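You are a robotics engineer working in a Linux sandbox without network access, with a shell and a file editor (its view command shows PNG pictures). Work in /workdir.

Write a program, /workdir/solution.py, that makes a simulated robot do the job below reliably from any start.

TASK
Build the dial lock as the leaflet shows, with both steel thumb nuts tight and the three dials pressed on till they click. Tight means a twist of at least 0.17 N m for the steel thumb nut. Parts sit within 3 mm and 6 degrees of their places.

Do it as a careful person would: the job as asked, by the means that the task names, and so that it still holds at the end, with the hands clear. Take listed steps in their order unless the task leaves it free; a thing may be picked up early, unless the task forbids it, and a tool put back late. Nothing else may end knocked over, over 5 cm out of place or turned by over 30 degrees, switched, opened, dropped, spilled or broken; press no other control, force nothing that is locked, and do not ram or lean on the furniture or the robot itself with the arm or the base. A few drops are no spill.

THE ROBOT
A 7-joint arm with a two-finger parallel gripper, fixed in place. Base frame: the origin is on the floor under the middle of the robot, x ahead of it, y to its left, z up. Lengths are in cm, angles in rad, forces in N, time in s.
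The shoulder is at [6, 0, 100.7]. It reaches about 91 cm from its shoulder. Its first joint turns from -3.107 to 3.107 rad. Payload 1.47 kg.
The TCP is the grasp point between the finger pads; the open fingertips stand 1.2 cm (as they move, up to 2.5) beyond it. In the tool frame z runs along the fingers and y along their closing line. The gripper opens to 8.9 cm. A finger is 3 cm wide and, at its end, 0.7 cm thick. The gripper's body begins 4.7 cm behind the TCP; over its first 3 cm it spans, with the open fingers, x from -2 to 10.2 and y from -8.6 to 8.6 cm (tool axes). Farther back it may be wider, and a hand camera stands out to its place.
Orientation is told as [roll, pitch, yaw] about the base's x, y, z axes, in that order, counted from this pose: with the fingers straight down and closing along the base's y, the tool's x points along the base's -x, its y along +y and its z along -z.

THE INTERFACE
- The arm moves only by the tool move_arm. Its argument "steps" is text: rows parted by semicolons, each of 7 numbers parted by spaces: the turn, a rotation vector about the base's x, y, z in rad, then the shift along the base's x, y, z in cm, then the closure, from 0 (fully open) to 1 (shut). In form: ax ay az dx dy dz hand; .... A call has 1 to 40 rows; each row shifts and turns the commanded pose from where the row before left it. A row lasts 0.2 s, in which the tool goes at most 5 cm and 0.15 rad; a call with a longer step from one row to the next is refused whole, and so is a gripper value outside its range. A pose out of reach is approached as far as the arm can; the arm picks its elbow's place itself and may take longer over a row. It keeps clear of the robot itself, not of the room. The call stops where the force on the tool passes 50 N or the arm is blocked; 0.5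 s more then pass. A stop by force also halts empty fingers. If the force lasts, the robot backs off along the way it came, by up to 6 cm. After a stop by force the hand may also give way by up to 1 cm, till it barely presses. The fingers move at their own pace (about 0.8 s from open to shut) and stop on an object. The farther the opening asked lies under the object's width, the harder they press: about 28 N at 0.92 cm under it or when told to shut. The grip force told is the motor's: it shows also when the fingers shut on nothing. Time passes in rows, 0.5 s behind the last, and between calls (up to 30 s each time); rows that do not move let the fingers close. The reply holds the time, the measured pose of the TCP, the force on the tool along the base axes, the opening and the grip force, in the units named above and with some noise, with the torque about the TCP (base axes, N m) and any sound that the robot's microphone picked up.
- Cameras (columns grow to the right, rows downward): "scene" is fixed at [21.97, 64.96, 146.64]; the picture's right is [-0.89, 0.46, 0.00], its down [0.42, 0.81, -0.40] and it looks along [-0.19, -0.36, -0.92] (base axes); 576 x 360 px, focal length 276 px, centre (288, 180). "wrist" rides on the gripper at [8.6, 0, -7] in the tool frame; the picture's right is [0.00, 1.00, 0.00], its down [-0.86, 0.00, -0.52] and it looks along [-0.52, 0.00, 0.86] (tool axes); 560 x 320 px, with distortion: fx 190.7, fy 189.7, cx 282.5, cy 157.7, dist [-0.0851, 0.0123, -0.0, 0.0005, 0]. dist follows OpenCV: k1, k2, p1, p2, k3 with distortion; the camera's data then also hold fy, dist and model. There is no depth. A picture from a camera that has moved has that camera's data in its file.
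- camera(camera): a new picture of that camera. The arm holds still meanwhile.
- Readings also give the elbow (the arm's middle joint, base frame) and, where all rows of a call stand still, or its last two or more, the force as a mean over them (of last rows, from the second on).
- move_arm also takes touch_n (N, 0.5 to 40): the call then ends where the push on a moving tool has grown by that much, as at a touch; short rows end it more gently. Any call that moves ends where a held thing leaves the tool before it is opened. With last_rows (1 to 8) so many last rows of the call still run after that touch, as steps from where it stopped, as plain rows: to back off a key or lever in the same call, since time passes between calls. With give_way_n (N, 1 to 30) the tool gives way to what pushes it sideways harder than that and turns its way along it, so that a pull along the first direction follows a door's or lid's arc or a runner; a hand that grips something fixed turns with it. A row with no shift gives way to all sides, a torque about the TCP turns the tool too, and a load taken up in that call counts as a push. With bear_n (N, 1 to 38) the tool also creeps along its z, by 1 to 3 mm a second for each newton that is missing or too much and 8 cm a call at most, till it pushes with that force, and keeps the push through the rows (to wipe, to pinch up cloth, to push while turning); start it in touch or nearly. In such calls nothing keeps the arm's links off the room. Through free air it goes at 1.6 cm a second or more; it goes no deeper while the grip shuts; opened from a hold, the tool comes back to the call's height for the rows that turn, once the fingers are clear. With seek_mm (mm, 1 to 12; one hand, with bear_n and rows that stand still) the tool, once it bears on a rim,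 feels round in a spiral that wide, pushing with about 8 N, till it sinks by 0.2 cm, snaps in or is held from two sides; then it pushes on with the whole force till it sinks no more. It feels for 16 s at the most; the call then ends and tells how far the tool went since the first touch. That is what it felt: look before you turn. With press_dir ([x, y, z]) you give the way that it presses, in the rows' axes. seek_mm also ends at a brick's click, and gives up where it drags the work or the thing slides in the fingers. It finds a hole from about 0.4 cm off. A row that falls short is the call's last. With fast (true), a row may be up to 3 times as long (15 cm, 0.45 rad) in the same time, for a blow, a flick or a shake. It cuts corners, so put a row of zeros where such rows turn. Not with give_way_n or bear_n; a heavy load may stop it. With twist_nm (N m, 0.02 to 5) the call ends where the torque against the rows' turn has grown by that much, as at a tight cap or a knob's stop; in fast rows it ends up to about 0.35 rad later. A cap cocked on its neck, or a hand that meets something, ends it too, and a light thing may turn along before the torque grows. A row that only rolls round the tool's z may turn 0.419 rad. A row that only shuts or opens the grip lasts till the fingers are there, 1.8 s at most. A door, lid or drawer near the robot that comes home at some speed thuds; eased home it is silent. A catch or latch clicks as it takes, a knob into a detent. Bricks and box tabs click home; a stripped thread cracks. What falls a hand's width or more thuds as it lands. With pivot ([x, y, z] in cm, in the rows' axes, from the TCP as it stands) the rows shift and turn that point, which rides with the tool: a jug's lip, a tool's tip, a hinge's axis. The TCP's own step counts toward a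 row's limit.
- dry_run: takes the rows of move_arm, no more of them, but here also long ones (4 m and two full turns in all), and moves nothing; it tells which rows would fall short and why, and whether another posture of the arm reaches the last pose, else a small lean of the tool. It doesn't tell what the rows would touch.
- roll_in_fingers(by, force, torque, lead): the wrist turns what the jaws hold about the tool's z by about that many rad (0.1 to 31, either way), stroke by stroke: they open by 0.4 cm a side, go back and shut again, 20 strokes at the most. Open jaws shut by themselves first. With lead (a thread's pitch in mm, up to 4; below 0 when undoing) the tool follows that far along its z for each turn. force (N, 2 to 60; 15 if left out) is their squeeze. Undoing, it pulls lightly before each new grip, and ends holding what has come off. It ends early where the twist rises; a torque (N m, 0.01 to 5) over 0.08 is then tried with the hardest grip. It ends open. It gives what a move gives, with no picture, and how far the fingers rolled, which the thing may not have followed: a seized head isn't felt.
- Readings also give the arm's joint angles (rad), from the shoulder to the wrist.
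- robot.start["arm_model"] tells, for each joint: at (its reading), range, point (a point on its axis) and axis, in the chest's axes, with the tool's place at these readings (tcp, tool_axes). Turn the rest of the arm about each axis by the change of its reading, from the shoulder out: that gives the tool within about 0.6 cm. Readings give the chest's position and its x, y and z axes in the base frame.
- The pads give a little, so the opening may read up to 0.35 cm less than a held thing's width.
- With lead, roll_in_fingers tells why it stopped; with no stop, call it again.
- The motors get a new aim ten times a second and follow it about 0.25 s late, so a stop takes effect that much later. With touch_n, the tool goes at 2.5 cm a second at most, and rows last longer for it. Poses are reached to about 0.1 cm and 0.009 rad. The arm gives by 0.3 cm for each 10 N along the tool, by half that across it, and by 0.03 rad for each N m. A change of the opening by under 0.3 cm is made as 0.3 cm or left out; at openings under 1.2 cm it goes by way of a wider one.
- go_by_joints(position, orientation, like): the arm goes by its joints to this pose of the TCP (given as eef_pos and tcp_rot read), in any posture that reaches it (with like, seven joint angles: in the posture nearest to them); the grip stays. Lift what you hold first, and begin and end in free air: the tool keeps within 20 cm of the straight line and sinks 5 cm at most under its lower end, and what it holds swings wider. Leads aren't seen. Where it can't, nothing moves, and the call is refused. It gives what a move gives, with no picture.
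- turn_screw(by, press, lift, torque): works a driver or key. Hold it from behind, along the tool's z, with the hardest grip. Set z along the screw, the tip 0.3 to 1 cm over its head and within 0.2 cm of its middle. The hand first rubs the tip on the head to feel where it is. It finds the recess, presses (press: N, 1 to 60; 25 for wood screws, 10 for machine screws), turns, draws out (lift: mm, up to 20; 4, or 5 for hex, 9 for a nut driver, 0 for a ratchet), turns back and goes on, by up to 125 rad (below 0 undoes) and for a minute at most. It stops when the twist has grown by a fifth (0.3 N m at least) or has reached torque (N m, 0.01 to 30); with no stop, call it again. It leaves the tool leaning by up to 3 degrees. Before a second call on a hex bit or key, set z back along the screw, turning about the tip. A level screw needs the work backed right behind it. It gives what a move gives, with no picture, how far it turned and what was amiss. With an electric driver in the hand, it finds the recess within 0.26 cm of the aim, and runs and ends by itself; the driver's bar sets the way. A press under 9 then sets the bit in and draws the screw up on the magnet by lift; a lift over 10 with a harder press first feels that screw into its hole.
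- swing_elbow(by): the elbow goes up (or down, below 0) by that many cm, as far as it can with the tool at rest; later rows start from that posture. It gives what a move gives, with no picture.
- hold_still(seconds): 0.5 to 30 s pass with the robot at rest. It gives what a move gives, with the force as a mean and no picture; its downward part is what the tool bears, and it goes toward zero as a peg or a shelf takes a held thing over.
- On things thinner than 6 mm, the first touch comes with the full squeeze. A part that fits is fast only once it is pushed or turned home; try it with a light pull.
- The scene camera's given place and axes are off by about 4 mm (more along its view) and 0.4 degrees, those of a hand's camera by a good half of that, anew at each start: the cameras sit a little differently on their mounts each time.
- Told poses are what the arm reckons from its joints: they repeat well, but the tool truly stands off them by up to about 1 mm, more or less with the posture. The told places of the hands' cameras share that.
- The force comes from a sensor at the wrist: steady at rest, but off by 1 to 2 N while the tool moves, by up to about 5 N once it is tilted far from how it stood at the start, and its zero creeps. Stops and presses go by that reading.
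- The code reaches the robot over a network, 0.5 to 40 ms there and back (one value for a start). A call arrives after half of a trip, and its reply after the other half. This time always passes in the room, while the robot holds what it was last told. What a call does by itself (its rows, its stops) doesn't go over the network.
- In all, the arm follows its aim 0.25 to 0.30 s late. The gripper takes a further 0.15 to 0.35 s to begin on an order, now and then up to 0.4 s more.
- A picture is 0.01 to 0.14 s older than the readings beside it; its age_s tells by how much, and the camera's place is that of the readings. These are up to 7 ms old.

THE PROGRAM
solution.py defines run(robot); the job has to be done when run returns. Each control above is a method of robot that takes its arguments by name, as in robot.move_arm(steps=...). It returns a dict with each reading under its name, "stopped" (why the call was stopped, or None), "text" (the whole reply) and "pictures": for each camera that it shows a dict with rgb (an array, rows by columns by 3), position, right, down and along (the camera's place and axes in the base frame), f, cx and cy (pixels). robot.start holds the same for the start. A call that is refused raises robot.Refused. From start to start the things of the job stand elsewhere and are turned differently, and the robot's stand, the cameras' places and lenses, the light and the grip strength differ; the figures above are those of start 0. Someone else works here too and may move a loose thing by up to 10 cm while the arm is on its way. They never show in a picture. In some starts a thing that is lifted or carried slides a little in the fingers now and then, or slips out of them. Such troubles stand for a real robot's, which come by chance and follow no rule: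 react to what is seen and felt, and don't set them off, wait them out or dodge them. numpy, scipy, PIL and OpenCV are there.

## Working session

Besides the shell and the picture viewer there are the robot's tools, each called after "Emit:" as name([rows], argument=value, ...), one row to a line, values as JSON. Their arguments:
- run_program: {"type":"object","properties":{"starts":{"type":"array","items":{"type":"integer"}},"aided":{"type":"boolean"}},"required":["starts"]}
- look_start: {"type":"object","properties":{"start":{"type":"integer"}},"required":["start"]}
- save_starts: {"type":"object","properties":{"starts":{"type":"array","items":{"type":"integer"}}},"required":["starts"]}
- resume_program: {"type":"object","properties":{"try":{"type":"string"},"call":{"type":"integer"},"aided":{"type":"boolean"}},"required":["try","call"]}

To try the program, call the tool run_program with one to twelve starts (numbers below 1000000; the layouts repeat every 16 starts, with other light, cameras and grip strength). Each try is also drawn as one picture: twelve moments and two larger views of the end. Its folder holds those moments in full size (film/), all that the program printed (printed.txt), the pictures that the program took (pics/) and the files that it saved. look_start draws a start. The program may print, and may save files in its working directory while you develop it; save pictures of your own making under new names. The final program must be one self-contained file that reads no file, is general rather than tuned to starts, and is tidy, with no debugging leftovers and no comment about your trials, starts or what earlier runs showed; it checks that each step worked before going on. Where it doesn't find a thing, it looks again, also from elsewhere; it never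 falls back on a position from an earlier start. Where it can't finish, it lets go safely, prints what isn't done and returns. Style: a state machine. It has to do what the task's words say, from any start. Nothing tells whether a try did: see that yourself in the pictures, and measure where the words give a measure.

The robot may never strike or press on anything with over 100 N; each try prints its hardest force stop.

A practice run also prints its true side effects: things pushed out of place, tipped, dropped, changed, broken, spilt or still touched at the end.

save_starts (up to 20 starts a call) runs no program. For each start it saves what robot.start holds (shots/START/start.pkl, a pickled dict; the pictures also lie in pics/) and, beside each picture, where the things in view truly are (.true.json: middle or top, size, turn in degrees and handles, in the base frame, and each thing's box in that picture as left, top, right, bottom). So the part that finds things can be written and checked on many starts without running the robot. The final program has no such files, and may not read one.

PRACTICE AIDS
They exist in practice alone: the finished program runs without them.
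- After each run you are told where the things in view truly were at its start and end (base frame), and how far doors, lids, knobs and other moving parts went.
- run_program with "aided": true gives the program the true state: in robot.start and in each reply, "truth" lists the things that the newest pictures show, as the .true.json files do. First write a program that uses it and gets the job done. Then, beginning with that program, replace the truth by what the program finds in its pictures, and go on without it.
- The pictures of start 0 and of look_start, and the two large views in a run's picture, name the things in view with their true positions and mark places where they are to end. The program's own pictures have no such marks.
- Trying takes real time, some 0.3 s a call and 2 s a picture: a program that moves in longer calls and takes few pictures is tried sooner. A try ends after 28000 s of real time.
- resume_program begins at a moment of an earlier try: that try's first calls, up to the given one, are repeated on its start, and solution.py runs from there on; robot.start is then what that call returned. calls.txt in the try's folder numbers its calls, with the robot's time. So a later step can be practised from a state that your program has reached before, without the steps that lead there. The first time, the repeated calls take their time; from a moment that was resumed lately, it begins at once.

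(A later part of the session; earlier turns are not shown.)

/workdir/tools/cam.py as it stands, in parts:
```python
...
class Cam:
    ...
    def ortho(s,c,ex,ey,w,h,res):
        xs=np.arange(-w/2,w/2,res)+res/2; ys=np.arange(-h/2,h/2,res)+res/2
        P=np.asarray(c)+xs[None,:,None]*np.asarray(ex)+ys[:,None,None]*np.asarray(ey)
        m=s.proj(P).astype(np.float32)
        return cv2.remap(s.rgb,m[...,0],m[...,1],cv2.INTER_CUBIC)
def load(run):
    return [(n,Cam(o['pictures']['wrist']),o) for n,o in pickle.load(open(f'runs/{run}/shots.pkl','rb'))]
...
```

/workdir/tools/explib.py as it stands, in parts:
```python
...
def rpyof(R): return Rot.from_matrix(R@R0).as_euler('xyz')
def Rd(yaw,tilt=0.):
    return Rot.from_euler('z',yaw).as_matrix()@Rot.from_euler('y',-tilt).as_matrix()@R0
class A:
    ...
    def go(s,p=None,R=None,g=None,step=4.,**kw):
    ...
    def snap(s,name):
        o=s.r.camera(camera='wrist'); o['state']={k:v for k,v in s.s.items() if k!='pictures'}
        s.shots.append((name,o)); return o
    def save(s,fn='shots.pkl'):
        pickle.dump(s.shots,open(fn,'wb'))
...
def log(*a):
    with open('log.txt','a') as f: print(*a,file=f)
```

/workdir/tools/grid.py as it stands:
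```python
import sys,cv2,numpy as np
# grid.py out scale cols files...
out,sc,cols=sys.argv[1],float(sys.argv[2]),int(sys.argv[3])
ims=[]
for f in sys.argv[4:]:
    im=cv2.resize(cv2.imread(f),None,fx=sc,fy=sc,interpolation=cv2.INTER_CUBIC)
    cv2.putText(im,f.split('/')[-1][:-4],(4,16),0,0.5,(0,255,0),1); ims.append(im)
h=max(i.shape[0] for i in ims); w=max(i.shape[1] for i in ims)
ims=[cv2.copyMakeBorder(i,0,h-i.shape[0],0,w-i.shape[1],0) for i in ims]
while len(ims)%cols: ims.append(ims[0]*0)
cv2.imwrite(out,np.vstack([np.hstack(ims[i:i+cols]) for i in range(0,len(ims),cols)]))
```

```bash
cd /workdir; cat > /tmp/a.py <<'E'
import sys,glob; sys.path.insert(0,'tools')
from cam import *
ims=[]
for i in range(16):
    r=[g for g in glob.glob(f'runs/00[678]_start{i}/shots.pkl')]
    if r:
        S=load(r[0].split('/')[1]); im=[s for s in S if s[0]=='leaf'][0][1].rgb[50:170,200:370]
    else: im=np.zeros((120,170,3),np.uint8)
    im=cv2.resize(im,None,fx=2,fy=2,interpolation=cv2.INTER_CUBIC); cv2.putText(im,str(i),(4,230),0,0.7,(0,160,0),2); ims.append(im)
cv2.imwrite('view/a.png',np.vstack([np.hstack(ims[i:i+4]) for i in range(0,16,4)])[:,:,::-1])
E
python3 /tmp/a.py; grep -h "go \[" runs/00[678]_start*/log.txt | python3 -c "
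import sys,re,numpy as np
for l in sys.stdin:
    v=re.findall(r'\[([^]]*)\]',l); a=np.array(v[0].split(),float); b=np.array(eval('['+v[2]+']'))
    if np.linalg.norm(a-b)>0.3 or 'None' not in l: print(l.strip()[:260])"
```

```text
(no output)
```

View /workdir/view/a.png

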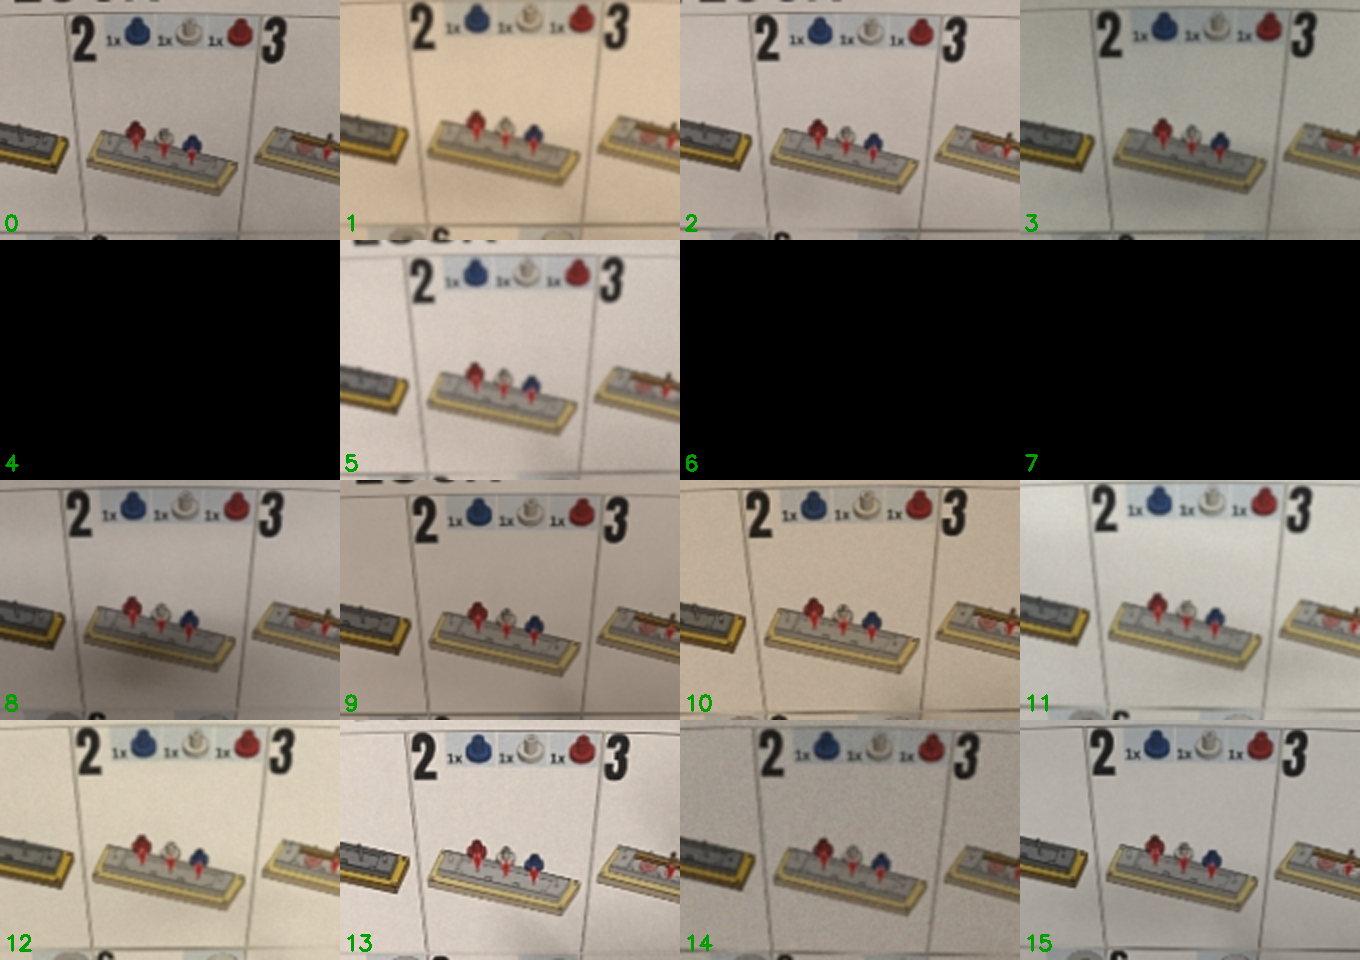

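```bash
cd /workdir
grep -h leaflet runs/008_start15/log.txt | head -1
cat > tools/exp3.py <<'E'
def run(robot):
    a=A(robot)
    def pose(az,r=50,z=104):
        return np.array([6+r*np.cos(az),r*np.sin(az),z]),Rd(az+np.pi,-0.54)
    a.go(a.p*[1,1,0]+[0,0,108])
    p,R=pose(np.radians(40))
    a.s=robot.go_by_joints(position=list(p),orientation=list(rpyof(R)),like=[0.7,-0.2,0,2.0,0,0.8,0])
    lf=LF
    yaw=np.radians(lf['yaw']+90); u=np.array([np.cos(yaw),np.sin(yaw),0]); v=np.array([-u[1],u[0],0]); Z=np.array([0,0,1.])
    foot=np.array(lf['centre'])*[1,1,0]-9.65*u+74*Z; up=np.cos(0.45)*Z+np.sin(0.45)*u; nrm=-np.cos(0.45)*u+np.sin(0.45)*Z
    R=Rd(yaw+np.pi,-1.12)
    rng=np.random.default_rng(0)
    a.go(foot+20*up+5*v+20*nrm-R@np.array([8.6,0,-7]),R)
    for sd in [5,-5,-15]:
        for k in range(5):
            cam=foot+(20+rng.uniform(-.4,.4))*up+(sd+rng.uniform(-.5,.5))*v+9.6*nrm
            a.go(cam-R@np.array([8.6,0,-7]),R); a.snap('leaf')
    a.go(foot+20*up+5*v+20*nrm-R@np.array([8.6,0,-7]),R)
    a.go([33,45,95],Rd(4.1)); a.go([33,45,79],Rd(4.1))
    for g in [0,.3,.5,.6,.7,.8,.9,1.]:
        a.g=g; a.s=robot.move_arm(steps=f'0 0 0 0 0 0 {g}'); w=a.s['width']
        a.go([33,45,77.2],Rd(4.1))
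        a.s=robot.move_arm(steps=';'.join([f'0 0 0 0 0 -0.1 {g}']*25),touch_n=3); t=a.s['text']
        h=robot.hold_still(seconds=0.5)
        log('TOUCH',g,w,a.s['eef_pos'],a.s['force'],h['eef_pos'],h['force'],a.s['stopped'])
        a.go([33,45,78],Rd(4.1)); a.snap('fingers')
    log(t)
    for row in ['0 0 0 0 0 0']*2+['0 0 0 0.02 0 0']*10+['0 0 0 -0.02 0 0']*10+['0 0 0 0 0.02 0']*8+['0 0 0.002 0 0 0']*6+['0 0 -0.002 0 0 0']*8:
        a.s=robot.move_arm(steps=row+' 1'); log('FINE',row,a.s['eef_pos'],a.s['tcp_rot'],a.s['joint angles'])
        if 0: a.snap('fine')
    for k in range(3):
        o=a.snap('fine'); log('CAM',o['pictures']['wrist']['position'],o['pictures']['wrist']['right'],o['pictures']['wrist']['along'])
        a.s=robot.hold_still(seconds=0.5); log('HOLD',a.s['eef_pos'],a.s['tcp_rot'],a.s['joint angles'])
    a.go([33,45,90],Rd(4.1),g=0)
    a.save()
E
(cat tools/explib.py; echo "LF=$(grep -h leaflet runs/008_start15/log.txt | head -1)[0]"; cat tools/exp3.py) > solution.py
```

```text
[{'name': 'leaflet', 'centre': [75.5, 49.7, 87.3], 'size': [42.0, 19.3, 26.5], 'yaw': -50.0, 'tilt': 0, 'foot_top_z': [74.0, 100.5]}]
```

Emit:
run_program(starts=[15], aided=true)

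```text
start 15: the program ran to its end; ended at 115 s after 135 calls; force stops 0; side effects: none; picture: runs/009_start15/film.png
truly, at the start (base frame, cm): red code wheel middle [23.0, 53.7, 75.3], turned 95.0 degrees; white code wheel middle [15.1, 51.0, 75.3], turned 29.0 degrees; blue code wheel middle [32.8, 56.8, 75.3], turned 101.0 degrees; locking bar middle [48.4, 17.3, 75.6], turned -16.0 degrees; black lock cover middle [26.6, 32.0, 75.7], turned -46.0 degrees; number dial middle [70.7, 18.2, 74.8], turned -78.0 degrees; number dial middle [38.2, 35.8, 74.8], turned 45.0 degrees; number dial middle [51.4, 5.6, 74.8], turned -26.0 degrees; steel thumb nut middle [61.2, 40.2, 74.7], turned -5.0 degrees; steel thumb nut middle [62.0, 21.7, 74.7], turned 121.0 degrees
truly, at the end (base frame, cm): red code wheel middle [23.0, 53.7, 75.3], turned 95.0 degrees; white code wheel middle [15.1, 51.0, 75.3], turned 29.0 degrees; blue code wheel middle [32.8, 56.8, 75.3], turned 101.0 degrees; locking bar middle [48.4, 17.3, 75.6], turned -16.0 degrees; black lock cover middle [26.6, 32.0, 75.7], turned -46.0 degrees; number dial middle [70.7, 18.2, 74.8], turned -78.0 degrees; number dial middle [38.2, 35.8, 74.8], turned 45.0 degrees; number dial middle [51.4, 5.6, 74.8], turned -26.0 degrees; steel thumb nut middle [61.2, 40.2, 74.7], turned -5.0 degrees; steel thumb nut middle [62.0, 21.7, 74.7], turned 121.0 degrees; cover rest middle [26.6, 32.0, 74.7], turned -46.0 degrees; blue latch cover middle [7.8, 61.5, 74.2], turned -42.0 degrees; rusty slide bolt middle [3.9, 68.2, 75.8], turned 43.0 degrees; leaflet middle [75.5, 49.7, 87.3], turned -50.0 degrees
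```

```bash
cd /workdir; r=$(ls -d runs/*_start15 | tail -1); echo $r; grep -v "^go" $r/log.txt | cut -c1-200
```

```text
runs/009_start15
TOUCH 0 8.89 [33.05, 44.99, 77.08] [0.1, -0.1, 0.5] [33.06, 45.0, 77.08] [0.1, 0.0, 0.2] stopped in row 5: the force on the tool changed by as much as was asked; the commanded pose now lies on the row
TOUCH 0.3 6.19 [32.96, 45.07, 77.08] [-0.4, 0.2, 0.6] [32.95, 45.01, 77.1] [-0.3, 1.3, 0.5] stopped in row 4: the force on the tool changed by as much as was asked; the commanded pose now lies on the 
TOUCH 0.5 4.47 [33.01, 44.96, 76.32] [0.2, -0.2, 0.1] [33.02, 44.97, 76.32] [0.1, -0.1, 0.2] stopped in row 11: the force on the tool changed by as much as was asked; the commanded pose now lies on th
TOUCH 0.6 3.59 [33.0, 45.03, 76.42] [0.1, 0.1, 0.4] [33.0, 45.04, 76.42] [0.0, 0.1, 0.1] stopped in row 10: the force on the tool changed by as much as was asked; the commanded pose now lies on the ro
TOUCH 0.7 2.68 [33.1, 44.99, 76.5] [-0.1, -0.2, 0.5] [33.01, 45.0, 76.47] [0.1, 0.1, -0.1] stopped in row 10: the force on the tool changed by as much as was asked; the commanded pose now lies on the 
TOUCH 0.8 1.79 [33.0, 45.01, 76.5] [0.0, -0.2, 0.3] [33.01, 45.02, 76.5] [0.1, 0.0, -0.1] stopped in row 10: the force on the tool changed by as much as was asked; the commanded pose now lies on the r
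TOUCH 0.9 0.81 [32.95, 45.02, 76.45] [-0.1, 0.1, 0.3] [32.95, 45.01, 76.45] [0.0, 0.0, 0.1] stopped in row 10: the force on the tool changed by as much as was asked; the commanded pose now lies on the
TOUCH 1.0 0.0 [33.09, 45.03, 76.4] [-0.2, 0.0, 0.3] [33.1, 45.03, 76.4] [-0.1, 0.2, 0.3] stopped in row 10: the force on the tool changed by as much as was asked; the commanded pose now lies on the ro
time: 74.8
eef_pos: [33.09, 45.03, 76.4]
tcp_rot: [-0.003, 0.004, -2.183]
force: [-0.2, 0.0, 0.3]
torque: [-0.01, -0.01, 0.01]
width: 0.0
grip_force: 22.8
joint angles: [1.382, 0.522, -0.365, 2.014, 0.3, 0.653, -0.138]
elbow: [11.39, 18.21, 123.68]
joints allow a turn about the tool's z of: [3.491, -3.84]
chest position: [0.0, -0.0, 100.7]
chest axes: [[1.0, 0.0, 0.0], [0.0, 1.0, 0.0], [0.0, 0.0, 1.0]]
stopped in row 10: the force on the tool changed by as much as was asked; the commanded pose now lies on the row's line, as far along as the tool got
FINE 0 0 0 0 0 0 [32.96, 44.95, 78.01] [0.003, -0.002, -2.182] [1.396, 0.485, -0.38, 2.014, 0.271, 0.693, -0.115]
FINE 0 0 0 0 0 0 [32.96, 44.95, 78.01] [0.003, -0.002, -2.182] [1.396, 0.485, -0.38, 2.014, 0.271, 0.693, -0.115]
FINE 0 0 0 0.02 0 0 [32.96, 44.95, 78.01] [0.003, -0.002, -2.182] [1.396, 0.485, -0.38, 2.014, 0.271, 0.693, -0.115]
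FINE 0 0 0 0.02 0 0 [32.96, 44.95, 78.01] [0.003, -0.002, -2.182] [1.396, 0.485, -0.38, 2.014, 0.271, 0.693, -0.115]
FINE 0 0 0 0.02 0 0 [32.96, 44.94, 78.01] [0.003, -0.002, -2.182] [1.396, 0.485, -0.38, 2.014, 0.271, 0.693, -0.115]
FINE 0 0 0 0.02 0 0 [32.96, 44.95, 78.01] [0.003, -0.002, -2.182] [1.396, 0.485, -0.38, 2.014, 0.271, 0.693, -0.115]
FINE 0 0 0 0.02 0 0 [33.05, 44.94, 78.01] [0.003, -0.002, -2.182] [1.393, 0.487, -0.38, 2.011, 0.272, 0.693, -0.117]
FINE 0 0 0 0.02 0 0 [33.05, 44.94, 78.01] [0.003, -0.002, -2.182] [1.395, 0.487, -0.38, 2.012, 0.271, 0.693, -0.117]
FINE 0 0 0 0.02 0 0 [33.05, 44.94, 78.02] [0.003, -0.002, -2.182] [1.395, 0.487, -0.38, 2.012, 0.271, 0.693, -0.117]
FINE 0 0 0 0.02 0 0 [33.05, 44.94, 78.01] [0.003, -0.002, -2.182] [1.395, 0.487, -0.38, 2.012, 0.271, 0.693, -0.117]
FINE 0 0 0 0.02 0 0 [33.05, 44.94, 78.01] [0.003, -0.002, -2.182] [1.395, 0.487, -0.38, 2.012, 0.271, 0.693, -0.117]
FINE 0 0 0 0.02 0 0 [33.18, 44.95, 78.02] [0.003, -0.002, -2.182] [1.391, 0.489, -0.38, 2.009, 0.272, 0.695, -0.119]
FINE 0 0 0 -0.02 0 0 [33.18, 44.94, 78.02] [0.003, -0.002, -2.182] [1.391, 0.489, -0.38, 2.009, 0.272, 0.695, -0.119]
FINE 0 0 0 -0.02 0 0 [33.18, 44.95, 78.03] [0.003, -0.002, -2.182] [1.391, 0.489, -0.38, 2.009, 0.272, 0.695, -0.119]
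FINE 0 0 0 -0.02 0 0 [33.05, 44.96, 78.02] [0.003, -0.002, -2.182] [1.393, 0.487, -0.38, 2.012, 0.271, 0.693, -0.117]
FINE 0 0 0 -0.02 0 0 [33.06, 44.95, 78.02] [0.003, -0.002, -2.182] [1.393, 0.487, -0.38, 2.011, 0.271, 0.693, -0.117]
FINE 0 0 0 -0.02 0 0 [33.06, 44.95, 78.02] [0.003, -0.002, -2.182] [1.393, 0.487, -0.38, 2.011, 0.271, 0.693, -0.117]
FINE 0 0 0 -0.02 0 0 [33.06, 44.95, 78.02] [0.003, -0.002, -2.182] [1.393, 0.487, -0.38, 2.011, 0.271, 0.693, -0.117]
FINE 0 0 0 -0.02 0 0 [33.06, 44.95, 78.02] [0.003, -0.002, -2.182] [1.393, 0.487, -0.38, 2.011, 0.271, 0.693, -0.117]
FINE 0 0 0 -0.02 0 0 [32.94, 44.93, 78.01] [0.003, -0.002, -2.182] [1.395, 0.485, -0.38, 2.014, 0.271, 0.693, -0.115]
FINE 0 0 0 -0.02 0 0 [32.95, 44.93, 78.01] [0.003, -0.002, -2.182] [1.395, 0.485, -0.38, 2.014, 0.271, 0.693, -0.115]
FINE 0 0 0 -0.02 0 0 [32.95, 44.92, 78.01] [0.003, -0.002, -2.182] [1.395, 0.485, -0.38, 2.014, 0.271, 0.693, -0.115]
FINE 0 0 0 0 0.02 0 [32.93, 45.03, 78.04] [0.003, -0.002, -2.182] [1.395, 0.487, -0.379, 2.011, 0.271, 0.695, -0.113]
FINE 0 0 0 0 0.02 0 [32.93, 45.04, 78.04] [0.003, -0.002, -2.182] [1.395, 0.487, -0.379, 2.011, 0.271, 0.693, -0.113]
FINE 0 0 0 0 0.02 0 [32.93, 45.04, 78.04] [0.003, -0.002, -2.182] [1.395, 0.487, -0.379, 2.011, 0.271, 0.693, -0.113]
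FINE 0 0 0 0 0.02 0 [32.94, 45.04, 78.04] [0.003, -0.002, -2.182] [1.395, 0.487, -0.379, 2.011, 0.271, 0.693, -0.113]
FINE 0 0 0 0 0.02 0 [32.93, 45.04, 78.04] [0.003, -0.002, -2.182] [1.395, 0.487, -0.379, 2.011, 0.271, 0.693, -0.113]
FINE 0 0 0 0 0.02 0 [32.94, 45.04, 78.04] [0.003, -0.002, -2.182] [1.395, 0.487, -0.379, 2.011, 0.271, 0.693, -0.113]
FINE 0 0 0 0 0.02 0 [32.95, 45.13, 78.01] [0.003, -0.002, -2.182] [1.395, 0.489, -0.379, 2.007, 0.271, 0.695, -0.112]
FINE 0 0 0 0 0.02 0 [32.95, 45.13, 78.02] [0.003, -0.002, -2.182] [1.395, 0.489, -0.379, 2.007, 0.271, 0.695, -0.112]
FINE 0 0 0.002 0 0 0 [32.95, 45.13, 78.02] [0.003, -0.002, -2.182] [1.395, 0.489, -0.379, 2.007, 0.271, 0.695, -0.112]
FINE 0 0 0.002 0 0 0 [32.95, 45.13, 78.02] [0.003, -0.002, -2.182] [1.395, 0.489, -0.379, 2.007, 0.271, 0.695, -0.112]
FINE 0 0 0.002 0 0 0 [32.95, 45.13, 78.02] [0.003, -0.002, -2.182] [1.395, 0.489, -0.379, 2.007, 0.271, 0.695, -0.112]
FINE 0 0 0.002 0 0 0 [32.95, 45.13, 78.02] [0.003, -0.002, -2.182] [1.395, 0.489, -0.379, 2.007, 0.271, 0.695, -0.112]
FINE 0 0 0.002 0 0 0 [32.95, 45.13, 78.02] [0.004, -0.002, -2.173] [1.393, 0.489, -0.377, 2.007, 0.269, 0.695, -0.12]
FINE 0 0 0.002 0 0 0 [32.94, 45.13, 78.02] [0.004, -0.002, -2.173] [1.393, 0.489, -0.377, 2.007, 0.269, 0.695, -0.12]
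FINE 0 0 -0.002 0 0 0 [32.94, 45.13, 78.02] [0.004, -0.002, -2.173] [1.393, 0.489, -0.377, 2.007, 0.269, 0.695, -0.12]
FINE 0 0 -0.002 0 0 0 [32.95, 45.13, 78.02] [0.004, -0.002, -2.173] [1.393, 0.489, -0.377, 2.007, 0.269, 0.695, -0.12]
FINE 0 0 -0.002 0 0 0 [32.94, 45.13, 78.02] [0.004, -0.002, -2.173] [1.393, 0.489, -0.377, 2.007, 0.269, 0.695, -0.12]
FINE 0 0 -0.002 0 0 0 [32.95, 45.13, 78.02] [0.004, -0.002, -2.182] [1.395, 0.489, -0.379, 2.007, 0.271, 0.695, -0.112]
FINE 0 0 -0.002 0 0 0 [32.94, 45.13, 78.02] [0.004, -0.002, -2.182] [1.395, 0.489, -0.379, 2.007, 0.271, 0.695, -0.112]
FINE 0 0 -0.002 0 0 0 [32.94, 45.13, 78.02] [0.004, -0.002, -2.182] [1.395, 0.489, -0.379, 2.007, 0.271, 0.695, -0.112]
FINE 0 0 -0.002 0 0 0 [32.95, 45.13, 78.02] [0.004, -0.002, -2.182] [1.395, 0.489, -0.379, 2.007, 0.271, 0.695, -0.112]
FINE 0 0 -0.002 0 0 0 [32.94, 45.13, 78.02] [0.004, -0.002, -2.19] [1.396, 0.489, -0.379, 2.007, 0.271, 0.695, -0.103]
CAM [37.89 52.18 85.09] [ 0.8141 -0.5807  0.0025] [-0.2999 -0.4242 -0.8544]
HOLD [32.95, 45.13, 78.02] [0.004, -0.002, -2.19] [1.396, 0.489, -0.379, 2.007, 0.271, 0.695, -0.103]
CAM [37.89 52.17 85.09] [ 0.8141 -0.5808  0.0025] [-0.2999 -0.4242 -0.8544]
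HOLD [32.95, 45.13, 78.02] [0.004, -0.002, -2.19] [1.396, 0.489, -0.379, 2.007, 0.271, 0.695, -0.103]
CAM [37.89 52.18 85.09] [ 0.8141 -0.5807  0.0025] [-0.2999 -0.4242 -0.8545]
HOLD [32.95, 45.13, 78.02] [0.004, -0.002, -2.19] [1.396, 0.489, -0.379, 2.007, 0.271, 0.695, -0.103]
```

```bash
cd /workdir
cat > /tmp/a.py <<'E'
import sys; sys.path.insert(0,'tools')
from cam import *
S=load('009_start15')
yaw=np.radians(40); u=np.array([np.cos(yaw),np.sin(yaw),0]); v=np.array([-u[1],u[0],0]); Z=np.array([0,0,1.])
foot=np.array([75.5,49.7,74])-9.65*u; up=np.cos(0.45)*Z+np.sin(0.45)*u
out=[]
for j,sd in enumerate([5,-5,-15]):
    ims=[S[j*5+k][1].ortho(foot+19.6*up+sd*v,-v,-up,7,3.6,0.007).astype(np.float32) for k in range(5)]
    g=[cv2.cvtColor(i,cv2.COLOR_RGB2GRAY) for i in ims]; acc=ims[0].copy()
    for k in range(1,5):
        W=np.eye(2,3,dtype=np.float32); _,W=cv2.findTransformECC(g[0],g[k],W,cv2.MOTION_AFFINE,(3,100,1e-6),None,15)
        acc+=cv2.warpAffine(ims[k],W,g[0].shape[::-1],flags=cv2.INTER_LINEAR|cv2.WARP_INVERSE_MAP,borderMode=cv2.BORDER_REPLICATE)
    acc/=5; acc=acc+1.5*(acc-cv2.GaussianBlur(acc,(0,0),7)); out.append(np.clip(255*(np.clip(acc,0,255)/200)**0.8,0,255).astype(np.uint8)[40:440])
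cv2.imwrite('view/a.png',np.vstack(out)[:,:,::-1])
E
python3 /tmp/a.py
```

```text
(no output)
```

View /workdir/view/a.png

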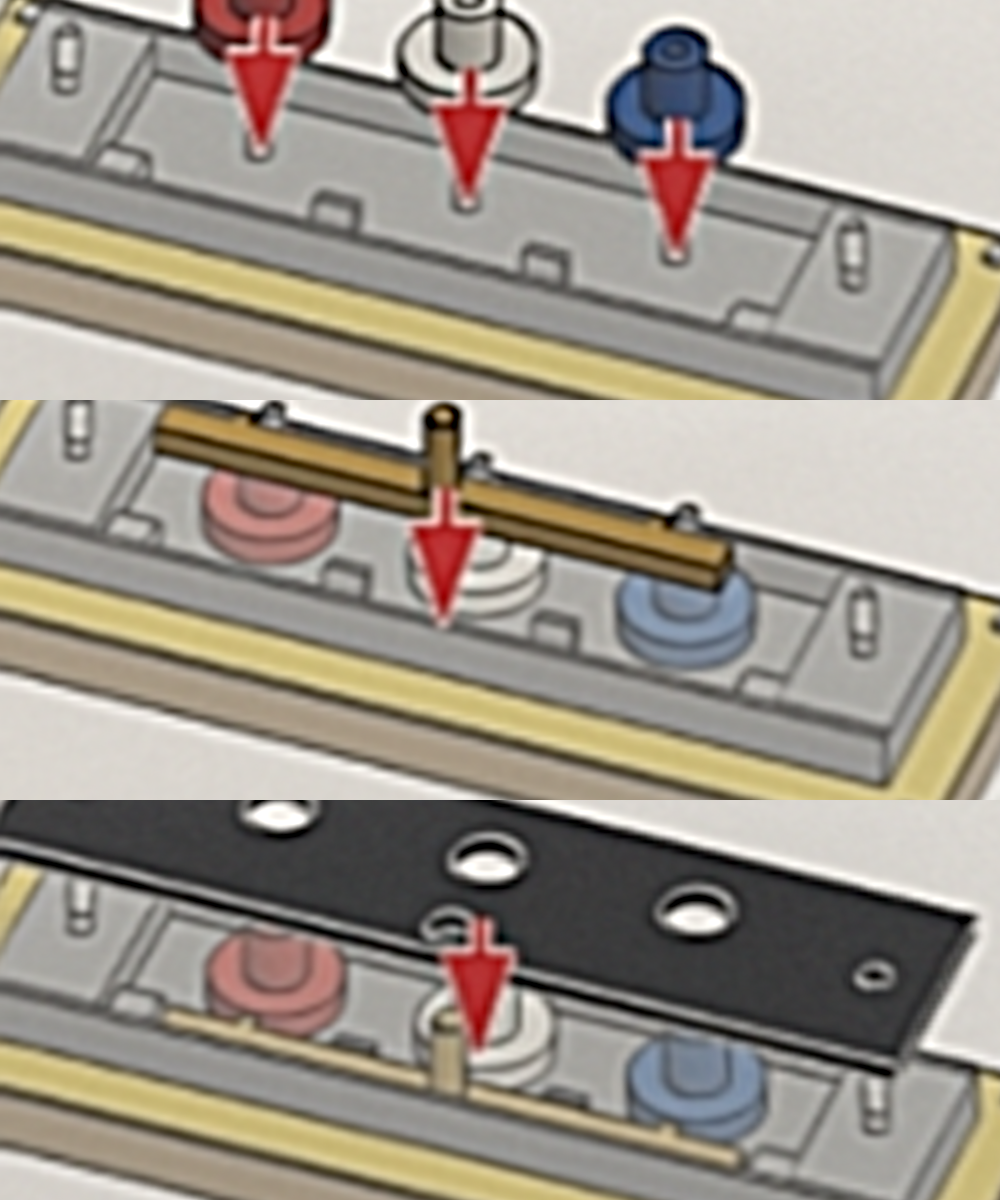

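```bash
cd /workdir
cat > tools/phys.py <<'E'
import numpy as np, cv2, pickle
from scipy.spatial.transform import Rotation as Rot
R0=np.diag([-1.,1,-1]); Z=np.array([0,0,1.])
def log(*a):
    with open('log.txt','a') as f: print(*a,file=f)
def Rof(rpy): return Rot.from_euler('xyz',rpy).as_matrix()@R0
def rpyof(R): return Rot.from_matrix(R@R0).as_euler('xyz')
def Rz(y): return Rot.from_euler('z',y).as_matrix()
def Rd(yaw): return Rz(yaw)@R0
def tip(w): return -3+np.sqrt(5.5**2-((w-1.85)/2)**2)
class A:
    def __init__(s,robot):
        s.r=robot; s.s=robot.start; s.g=1-s.s['width']/8.9 if s.s['grip_force']<5 else 1.; s.g=min(1,max(0,s.g)); s.shots=[]; s.sync()
    def sync(s): s.ap=s.p; s.aR=s.R
    @property
    def p(s): return np.array(s.s['eef_pos'])
    @property
    def R(s): return Rof(s.s['tcp_rot'])
    def show(s,tag):
        o=s.s; log(tag,o['time'],o['eef_pos'],o['tcp_rot'],'F',o['force'],'T',o['torque'],'w',o['width'],o['grip_force'],'|',' / '.join(l for l in o['text'].split('\n') if l.split(':')[0] not in('time','eef_pos','tcp_rot','force','torque','width','grip_force','joint angles','elbow','chest position','chest axes') and not l.startswith('joints allow')))
    def path(s,poses,step=4.,turn=0.14,**kw):
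        rows=[]
        for p,R in poses:
            d=p-s.ap; w=Rot.from_matrix(R@s.aR.T).as_rotvec()
            n=int(max(1,np.ceil(np.linalg.norm(d)/step-1e-6),np.ceil(np.linalg.norm(w)/turn)))
            rows+=[' '.join('%.6f'%v for v in [*(w/n),*(d/n),s.g])]*n; s.ap=np.array(p,float); s.aR=R
        for i in range(0,len(rows),40):
            s.s=s.r.move_arm(steps=';'.join(rows[i:i+40]),**kw)
            if s.s['stopped']: s.sync(); break
        if 'bear_n' in kw or 'give_way_n' in kw: s.sync()
    def go(s,p,R=None,**kw): s.path([(np.array(p,float),s.aR if R is None else R)],**kw)
    def settle(s,p,R):
        p=np.array(p,float)
        for k in range(4):
            s.path([(p+0.4*Z,Rz(0.04)@R),(p,R)])
            e=s.p-p; w=Rot.from_matrix(s.R@R.T).as_rotvec(); log('  settle',np.round(e,2),np.round(w,4))
            if np.linalg.norm(e)<0.03 and np.linalg.norm(w)<0.003: break
            s.sync()
    def grip(s,w):
        s.g=float(np.clip(1-w/8.9,0,1)); s.s=s.r.move_arm(steps=f'0 0 0 0 0 0 {s.g}')
    def snap(s,name):
        o=s.r.camera(camera='wrist'); o['state']={k:v for k,v in s.s.items() if k!='pictures'}; s.shots.append((name,o)); pickle.dump(s.shots,open('shots.pkl','wb')); return o
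C=np.array([49.97,.55,0]); LY=np.radians(-89.75)
def L(x,y,z): return C+Rz(LY)@[x,y,0]+z*Z
def pick(a,xy,yaw,w,ztip,clear=1.4):
    R=Rd(yaw); xy=np.r_[xy,0]
    a.g=1-(w+clear)/8.9
    a.path([(a.ap*[1,1,0]+88*Z,a.aR),(xy+88*Z,R)])
    z=ztip+tip(w); a.settle(xy+(z+3)*Z,R); a.go(xy+z*Z,step=.5,touch_n=6); a.show('down'); a.grip(0); a.show('shut'); a.go(xy+86*Z,step=2); a.show('up')
def carry(a,P,yaw):
    a.path([(a.ap*[1,1,0]+88*Z,a.aR),(P*[1,1,0]+88*Z,Rd(yaw))]); a.settle(P,Rd(yaw))
E
cat > tools/exp4.py <<'E'
def run(robot):
    a=A(robot); Y=LY-np.pi/2
    a.go([45,0,100],Rd(1.5)); a.go([45,0,95],Rd(Y))
    for xy,x in [((43.195,-1.206),-5.5),((57.1,21.1),0),((57.287,-.228),5.5)]:
        pick(a,xy,Y,1.5,75.3)
        carry(a,L(x,.7,80.3+1.3+2.5),Y); a.snap('wheel held')
        a.go(L(x,.7,75.8+1.3+2.5),step=.2,touch_n=4); a.show('insert')
        a.s=robot.hold_still(seconds=.5); a.show('hold')
        a.grip(2.6); a.go(a.ap+5*Z); a.snap('wheel placed')
    by=np.radians(32); pin=np.array([32.2,-22.7])-0.2*np.array([-np.sin(by),np.cos(by)])
    pick(a,pin,by-np.pi/2,0.9,75.4); a.snap('bar held')
    a.go([40,-10,88],Rd(by-np.pi/2-1))
    carry(a,L(0,-1.85,78+1.4+2.5),Y); a.snap('bar held')
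    a.go(L(0,-1.85,75.8+1.4+2.5),step=.2,touch_n=4); a.show('insert')
    a.grip(2.); a.go(a.ap+5*Z); a.snap('bar placed')
    a.go(L(0,7,86)); a.snap('bar placed')
    pick(a,(40.9,20.3),LY+np.pi,5.8,75.1,2.); a.snap('cover held')
    carry(a,L(0,0,80.3-.3+tip(5.8)),LY+np.pi); a.snap('cover held')
    a.go(L(0,0,77.-.3+tip(5.8)),step=.2,touch_n=4); a.show('insert'); a.snap('cover down')
    a.grip(7.5); a.go(a.ap+6*Z); a.snap('cover placed')
    a.go(L(0,3,88),Rd(Y)); a.snap('cover placed')
E
cat tools/phys.py tools/exp4.py > solution.py
```

```text
(no output)
```

Emit:
run_program(starts=[14], aided=true)

```text
start 14: the program ran to its end; ended at 125 s after 103 calls; force stops 0; side effects: none; picture: runs/010_start14/film.png
truly, at the start (base frame, cm): red code wheel middle [43.2, -1.2, 75.3], turned 64.0 degrees; white code wheel middle [57.1, 21.1, 75.3], turned 74.0 degrees; blue code wheel middle [57.3, -0.2, 75.3], turned 11.0 degrees; locking bar middle [32.2, -22.7, 75.6], turned 32.0 degrees; black lock cover middle [40.9, 20.3, 75.7], turned -90.0 degrees; number dial middle [44.8, -21.6, 74.8], turned -49.0 degrees; number dial middle [32.9, 6.4, 74.8], turned -46.0 degrees; number dial middle [52.3, -21.5, 74.8], turned -150.0 degrees; steel thumb nut middle [41.4, -7.4, 74.7], turned 38.0 degrees; steel thumb nut middle [57.4, -7.8, 74.7], turned 170.0 degrees; leaflet middle [77.0, -4.5, 87.3], turned -74.0 degrees
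truly, at the end (base frame, cm): red code wheel middle [50.7, 6.0, 77.5], turned 64.0 degrees; white code wheel middle [50.7, 0.4, 77.5], turned 76.0 degrees; blue code wheel middle [50.7, -5.0, 77.5], turned 10.0 degrees; locking bar middle [47.6, 0.5, 78.2], turned -89.0 degrees; black lock cover middle [50.2, 0.5, 79.1], turned -91.0 degrees; number dial middle [44.8, -21.6, 74.8], turned -49.0 degrees; number dial middle [32.9, 6.4, 74.8], turned -46.0 degrees; number dial middle [52.3, -21.5, 74.8], turned -150.0 degrees; steel thumb nut middle [41.4, -7.4, 74.7], turned 38.0 degrees; steel thumb nut middle [57.4, -7.8, 74.7], turned 170.0 degrees; leaflet middle [77.0, -4.5, 87.3], turned -74.0 degrees; cover rest middle [40.9, 20.3, 74.7], turned -90.0 degrees
```

```bash
cd /workdir; r=$(ls -d runs/*_start14 | tail -1); echo $r; cat $r/log.txt | cut -c1-220; python3 tools/grid.py view/a.png 0.8 4 $(ls $r/pics/*wrist.png | tail -16)
```

```text
runs/010_start14
  settle [ 0.01  0.05 -0.06] [-0.      0.004  -0.0008]
  settle [ 0.01 -0.05  0.01] [ 0.002  -0.003   0.0042]
  settle [0.03 0.07 0.  ] [ 0.002  -0.001  -0.0038]
  settle [-0.02 -0.05  0.03] [ 0.002  -0.002   0.0032]
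down 13.3 [43.18, -1.2, 77.81] [-0.002, 0.002, -3.134] F [0.5, 0.2, 0.2] T [-0.03, 0.07, 0.01] w 2.85 0.1 | 
shut 14.5 [43.18, -1.2, 77.79] [-0.002, 0.002, -3.134] F [0.4, 0.3, 0.2] T [-0.04, 0.06, 0.01] w 1.56 28.3 | mean force: [0.38, 0.2, 0.33]
up 16.0 [43.13, -1.18, 86.05] [0.003, -0.004, -3.135] F [0.4, 0.0, -0.2] T [0.0, 0.07, -0.01] w 1.56 28.0 | 
  settle [-0.07  0.01  0.02] [-0.009  -0.     -0.0028]
  settle [ 0.05  0.07 -0.01] [-0.      0.002  -0.0008]
  settle [-0.04 -0.02  0.03] [-0.      0.004   0.0012]
  settle [ 0.07 -0.01 -0.01] [ 0.004  -0.007   0.0032]
insert 26.3 [50.68, 6.01, 79.99] [-0.004, 0.005, -3.135] F [0.0, 0.0, 0.4] T [0.01, 0.01, 0.0] w 1.56 27.6 | stopped in row 22: the force on the tool changed by as much as was asked; the commanded pose now lies on the ro
hold 27.3 [50.68, 6.01, 79.99] [-0.004, 0.005, -3.135] F [-0.1, 0.0, 0.2] T [0.01, 0.01, 0.01] w 1.56 28.1 | mean force: [-0.01, 0.03, 0.3]
  settle [-0.01  0.   -0.01] [-0.      0.002  -0.0028]
  settle [-0.01  0.05  0.01] [-0.002   0.002  -0.0028]
  settle [ 0.04 -0.01  0.03] [ 0.001  -0.002   0.0042]
  settle [-0.03  0.01  0.01] [ 0.002  -0.002  -0.0008]
down 37.1 [57.05, 21.11, 77.75] [0.0, 0.002, -3.138] F [0.1, 0.1, 0.3] T [0.0, 0.02, 0.01] w 2.89 0.0 | 
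shut 38.4 [57.05, 21.11, 77.76] [0.0, 0.002, -3.138] F [0.2, -0.1, 0.3] T [0.02, 0.03, 0.0] w 1.52 27.8 | mean force: [0.19, 0.1, 0.23]
up 40.0 [57.02, 21.04, 85.93] [0.0, 0.002, -3.138] F [0.2, 0.0, -0.2] T [0.01, 0.04, 0.0] w 1.52 28.4 | 
  settle [-0.02  0.04 -0.08] [-0.007   0.002   0.0002]
  settle [-0.02 -0.02  0.  ] [ 0.005   0.     -0.0008]
  settle [-0.02  0.02  0.03] [ 0.     -0.003  -0.0008]
  settle [-0.02 -0.02 -0.01] [-0.003   0.004   0.0022]
insert 47.2 [50.7, 0.56, 83.63] [0.003, -0.004, -3.133] F [-0.3, -0.3, 0.2] T [0.02, 0.0, 0.01] w 1.52 27.9 | stopped in row 5: the force on the tool changed by as much as was asked; the commanded pose now lies on the ro
hold 48.2 [50.71, 0.57, 83.64] [0.003, -0.004, -3.133] F [0.0, 0.1, 0.2] T [-0.01, 0.06, 0.01] w 1.52 27.5 | mean force: [0.0, -0.24, 0.11]
  settle [-0.01  0.02 -0.03] [ 0.002  -0.002   0.0022]
  settle [ 0.   -0.09  0.1 ] [-0.002  0.002 -0.006]
  settle [-0.07  0.05 -0.03] [-0.      0.002   0.0022]
  settle [ 0.04  0.01 -0.02] [ 0.003  -0.005  -0.0028]
down 57.2 [57.32, -0.27, 77.8] [-0.003, 0.005, -3.14] F [0.3, 0.1, 0.3] T [-0.01, 0.05, 0.02] w 2.85 0.1 | 
shut 58.5 [57.32, -0.27, 77.78] [-0.003, 0.005, -3.14] F [0.3, 0.1, 0.1] T [-0.01, 0.06, 0.01] w 1.6 28.2 | mean force: [0.31, 0.19, 0.18]
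up 60.1 [57.25, -0.27, 86.02] [-0.003, 0.005, -3.14] F [0.1, 0.1, -0.2] T [0.0, 0.03, 0.0] w 1.6 28.1 | 
  settle [-0.   -0.   -0.04] [-0.004   0.003   0.0022]
  settle [ 0.06 -0.    0.02] [ 0.007   0.002  -0.0008]
  settle [-0.02  0.03  0.01] [-0.002  -0.005  -0.0008]
  settle [-0.08 -0.06 -0.01] [-0.002   0.003   0.0012]
insert 70.2 [50.68, -5.02, 79.98] [0.002, -0.003, -3.135] F [-0.1, 0.2, 1.0] T [-0.01, 0.03, 0.01] w 1.6 28.1 | stopped in row 23: the force on the tool changed by as much as was asked; the commanded pose now lies on the
hold 71.2 [50.7, -5.02, 79.98] [0.002, -0.003, -3.135] F [0.1, 0.2, 0.4] T [-0.01, 0.04, 0.0] w 1.6 28.3 | mean force: [-0.04, 0.18, 0.62]
  settle [-0.04 -0.06 -0.02] [ 0.0033  0.0079 -0.0037]
  settle [-0.04  0.06 -0.03] [-0.0033 -0.0079 -0.0007]
  settle [0.04 0.01 0.07] [-0.0011  0.0017  0.0003]
  settle [ 0.01 -0.    0.01] [-0.0011  0.0017  0.0013]
down 83.0 [32.25, -22.86, 77.8] [-0.002, 0.002, -1.009] F [0.0, 0.2, 0.1] T [-0.03, 0.02, 0.01] w 2.28 0.1 | 
shut 84.4 [32.31, -22.95, 77.79] [-0.002, 0.0, -1.009] F [-0.2, 0.0, 0.2] T [0.02, -0.06, -0.02] w 0.87 27.8 | mean force: [-0.07, 0.14, 0.33]
up 85.9 [32.22, -22.88, 85.94] [-0.002, 0.002, -1.009] F [0.1, 0.0, -1.2] T [0.02, 0.01, 0.0] w 0.87 27.9 | 
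  settle [-0.03 -0.05 -0.15] [-0.      0.004   0.0042]
  settle [-0.01  0.01  0.11] [-0.002  -0.007  -0.0008]
  settle [-0.09  0.03 -0.06] [ 0.     -0.002   0.0022]
  settle [ 0.08 -0.    0.06] [0.     0.     0.0022]
insert 96.9 [48.15, 0.48, 80.81] [0.0, 0.002, -3.135] F [0.3, 0.1, 0.5] T [-0.04, 0.05, 0.0] w 0.87 27.9 | stopped in row 8: the force on the tool changed by as much as was asked; the commanded pose now lies on the row's
  settle [ 0.  0. -0.] [ 0.003   0.     -0.0042]
  settle [-0.04 -0.03  0.02] [ 0.003  -0.004   0.0008]
  settle [ 0.02  0.   -0.02] [-0.      0.004   0.0008]
  settle [ 0.02  0.   -0.  ] [ 0.002   0.003  -0.0022]
down 109.1 [40.91, 20.29, 77.18] [0.003, 0.0, 1.573] F [0.2, 0.1, 0.1] T [-0.02, 0.05, 0.02] w 7.75 0.1 | 
shut 111.0 [40.92, 20.3, 77.2] [0.003, -0.002, 1.573] F [-0.1, 0.0, 0.8] T [-0.21, 0.08, -0.03] w 5.81 27.8 | mean force: [0.11, 0.08, 0.44]
up 112.6 [40.88, 20.3, 86.0] [0.003, 0.0, 1.573] F [0.1, 0.4, -1.4] T [-0.05, 0.03, 0.01] w 5.81 28.0 | 
  settle [ 0.01  0.04 -0.03] [-0.002  -0.005   0.0008]
  settle [ 0.04 -0.04  0.01] [-0.002   0.004   0.0028]
  settle [-0.05  0.01  0.01] [ 0.002  -0.004  -0.0012]
  settle [ 0.02  0.03 -0.02] [-0.002   0.005  -0.0002]
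insert 120.3 [49.9, 0.55, 81.56] [0.005, 0.002, 1.575] F [0.1, 0.4, -0.2] T [-0.05, 0.05, 0.01] w 5.81 27.4 | stopped in row 5: the force on the tool changed by as much as was asked; the commanded pose now lies on the ro
```

View /workdir/view/a.png

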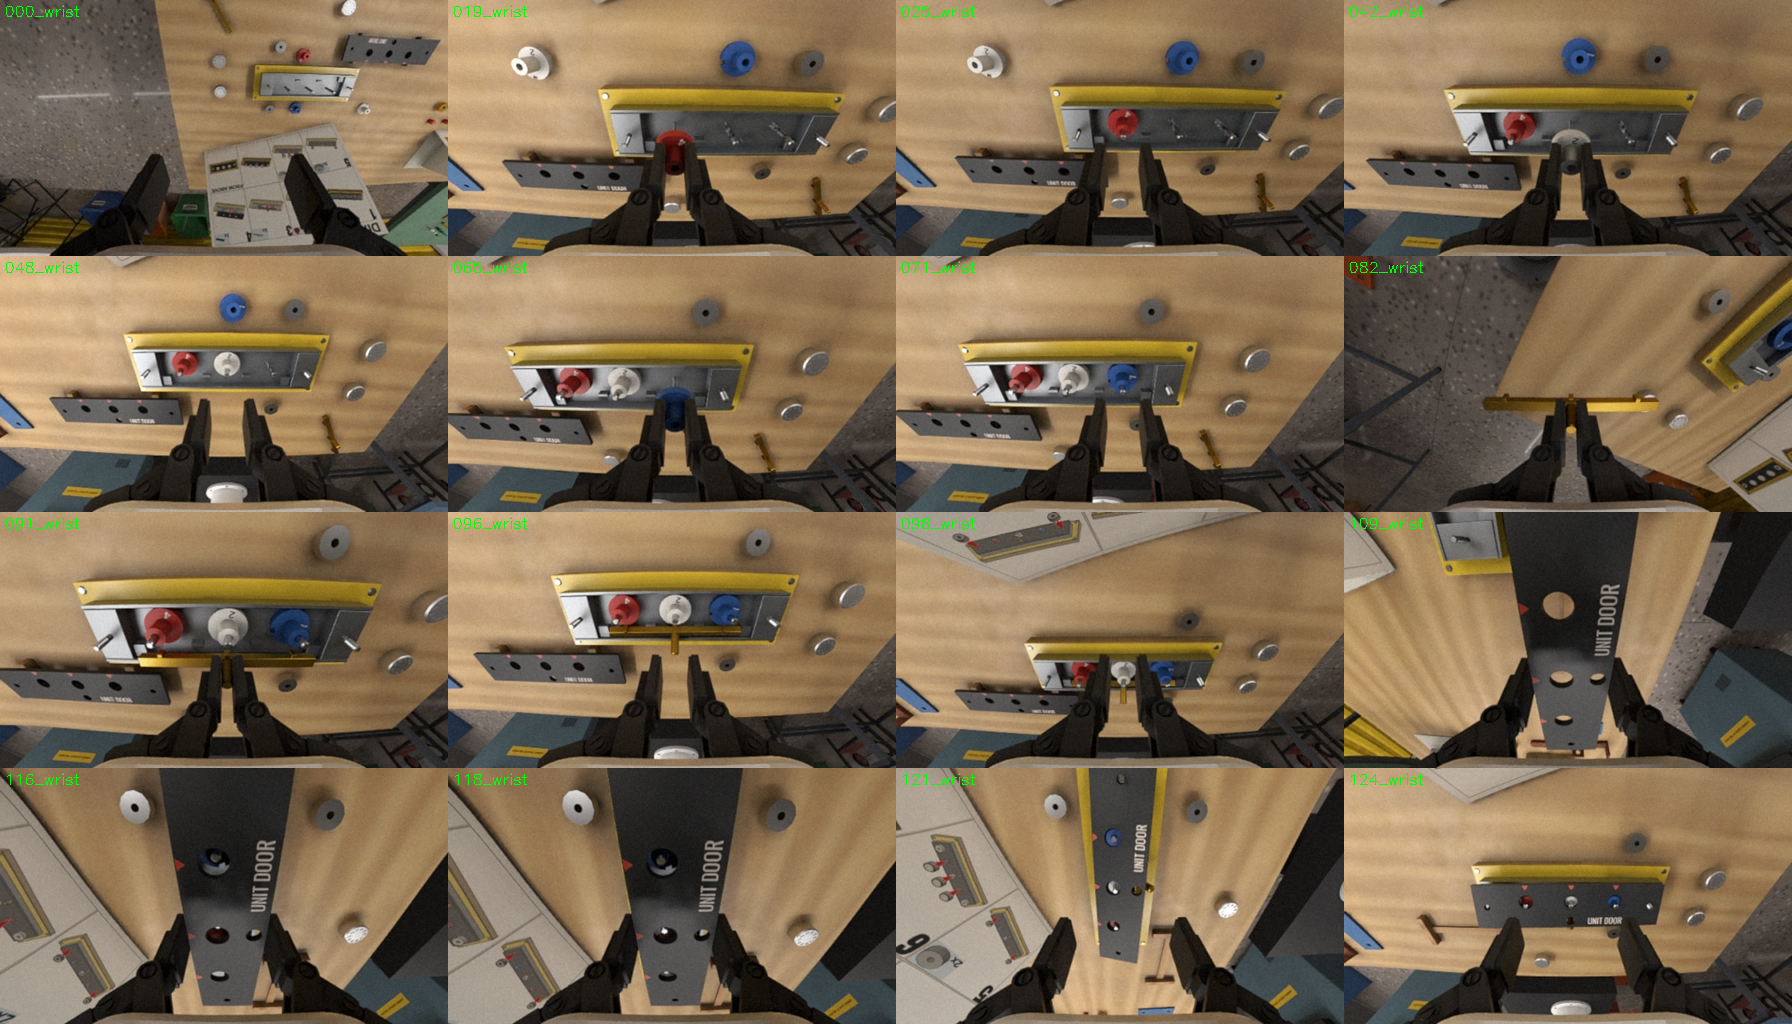

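```bash
cd /workdir; sed -n 70,80p runs/010_start14/calls.txt
cat > tools/exp5.py <<'E'
def run(robot):
    a=A(robot); Y=LY-np.pi/2; R=Rd(Y)
    P=L(0,-1.85,86)
    def rep(tag,p,R): log(tag,np.round(a.p-p,2),np.round(Rot.from_matrix(a.R@R.T).as_rotvec(),4))
    for k in range(4):
        a.path([(P+0.4*Z,Rz(0.04)@R),(P,R)]); rep('same',P,R)
    for k in range(8):
        Q=P+[0.02*k,0,0]; a.path([(Q+0.4*Z,Rz(0.04)@R),(Q,R)]); rep('scanx %d'%k,P,R)
    for k in range(8):
        Q=Rot.from_rotvec([0.002*k,0,0]).as_matrix()@R; a.path([(P+0.4*Z,Rz(0.04)@Q),(P,Q)]); rep('scanroll %d'%k,P,R)
    for k in range(8):
        a.go(P-0.37*k*Z,R); rep('down',P-0.37*k*Z,R)
    for y in [-1.85,-1.95,-2.05,-2.15,-2.25,-2.35]:
        a.go(L(0,y,81.6),R); rep('above',L(0,y,81.6),R)
        a.go(L(0,y,75.8+1.4+2.5),step=.1,touch_n=3); a.show('insert %.2f'%y); a.go(a.p*[1,1,0]+81.6*Z)
E
cat tools/phys.py tools/exp5.py > solution.py
```

```text
70 90.7 s move_arm
71 91.9 s move_arm
72 92.8 s move_arm
73 93.8 s move_arm
74 94.7 s move_arm
75 94.7 s camera
76 96.9 s move_arm
77 98.0 s move_arm
78 99.0 s move_arm
79 99.0 s camera
80 100.3 s move_arm
```

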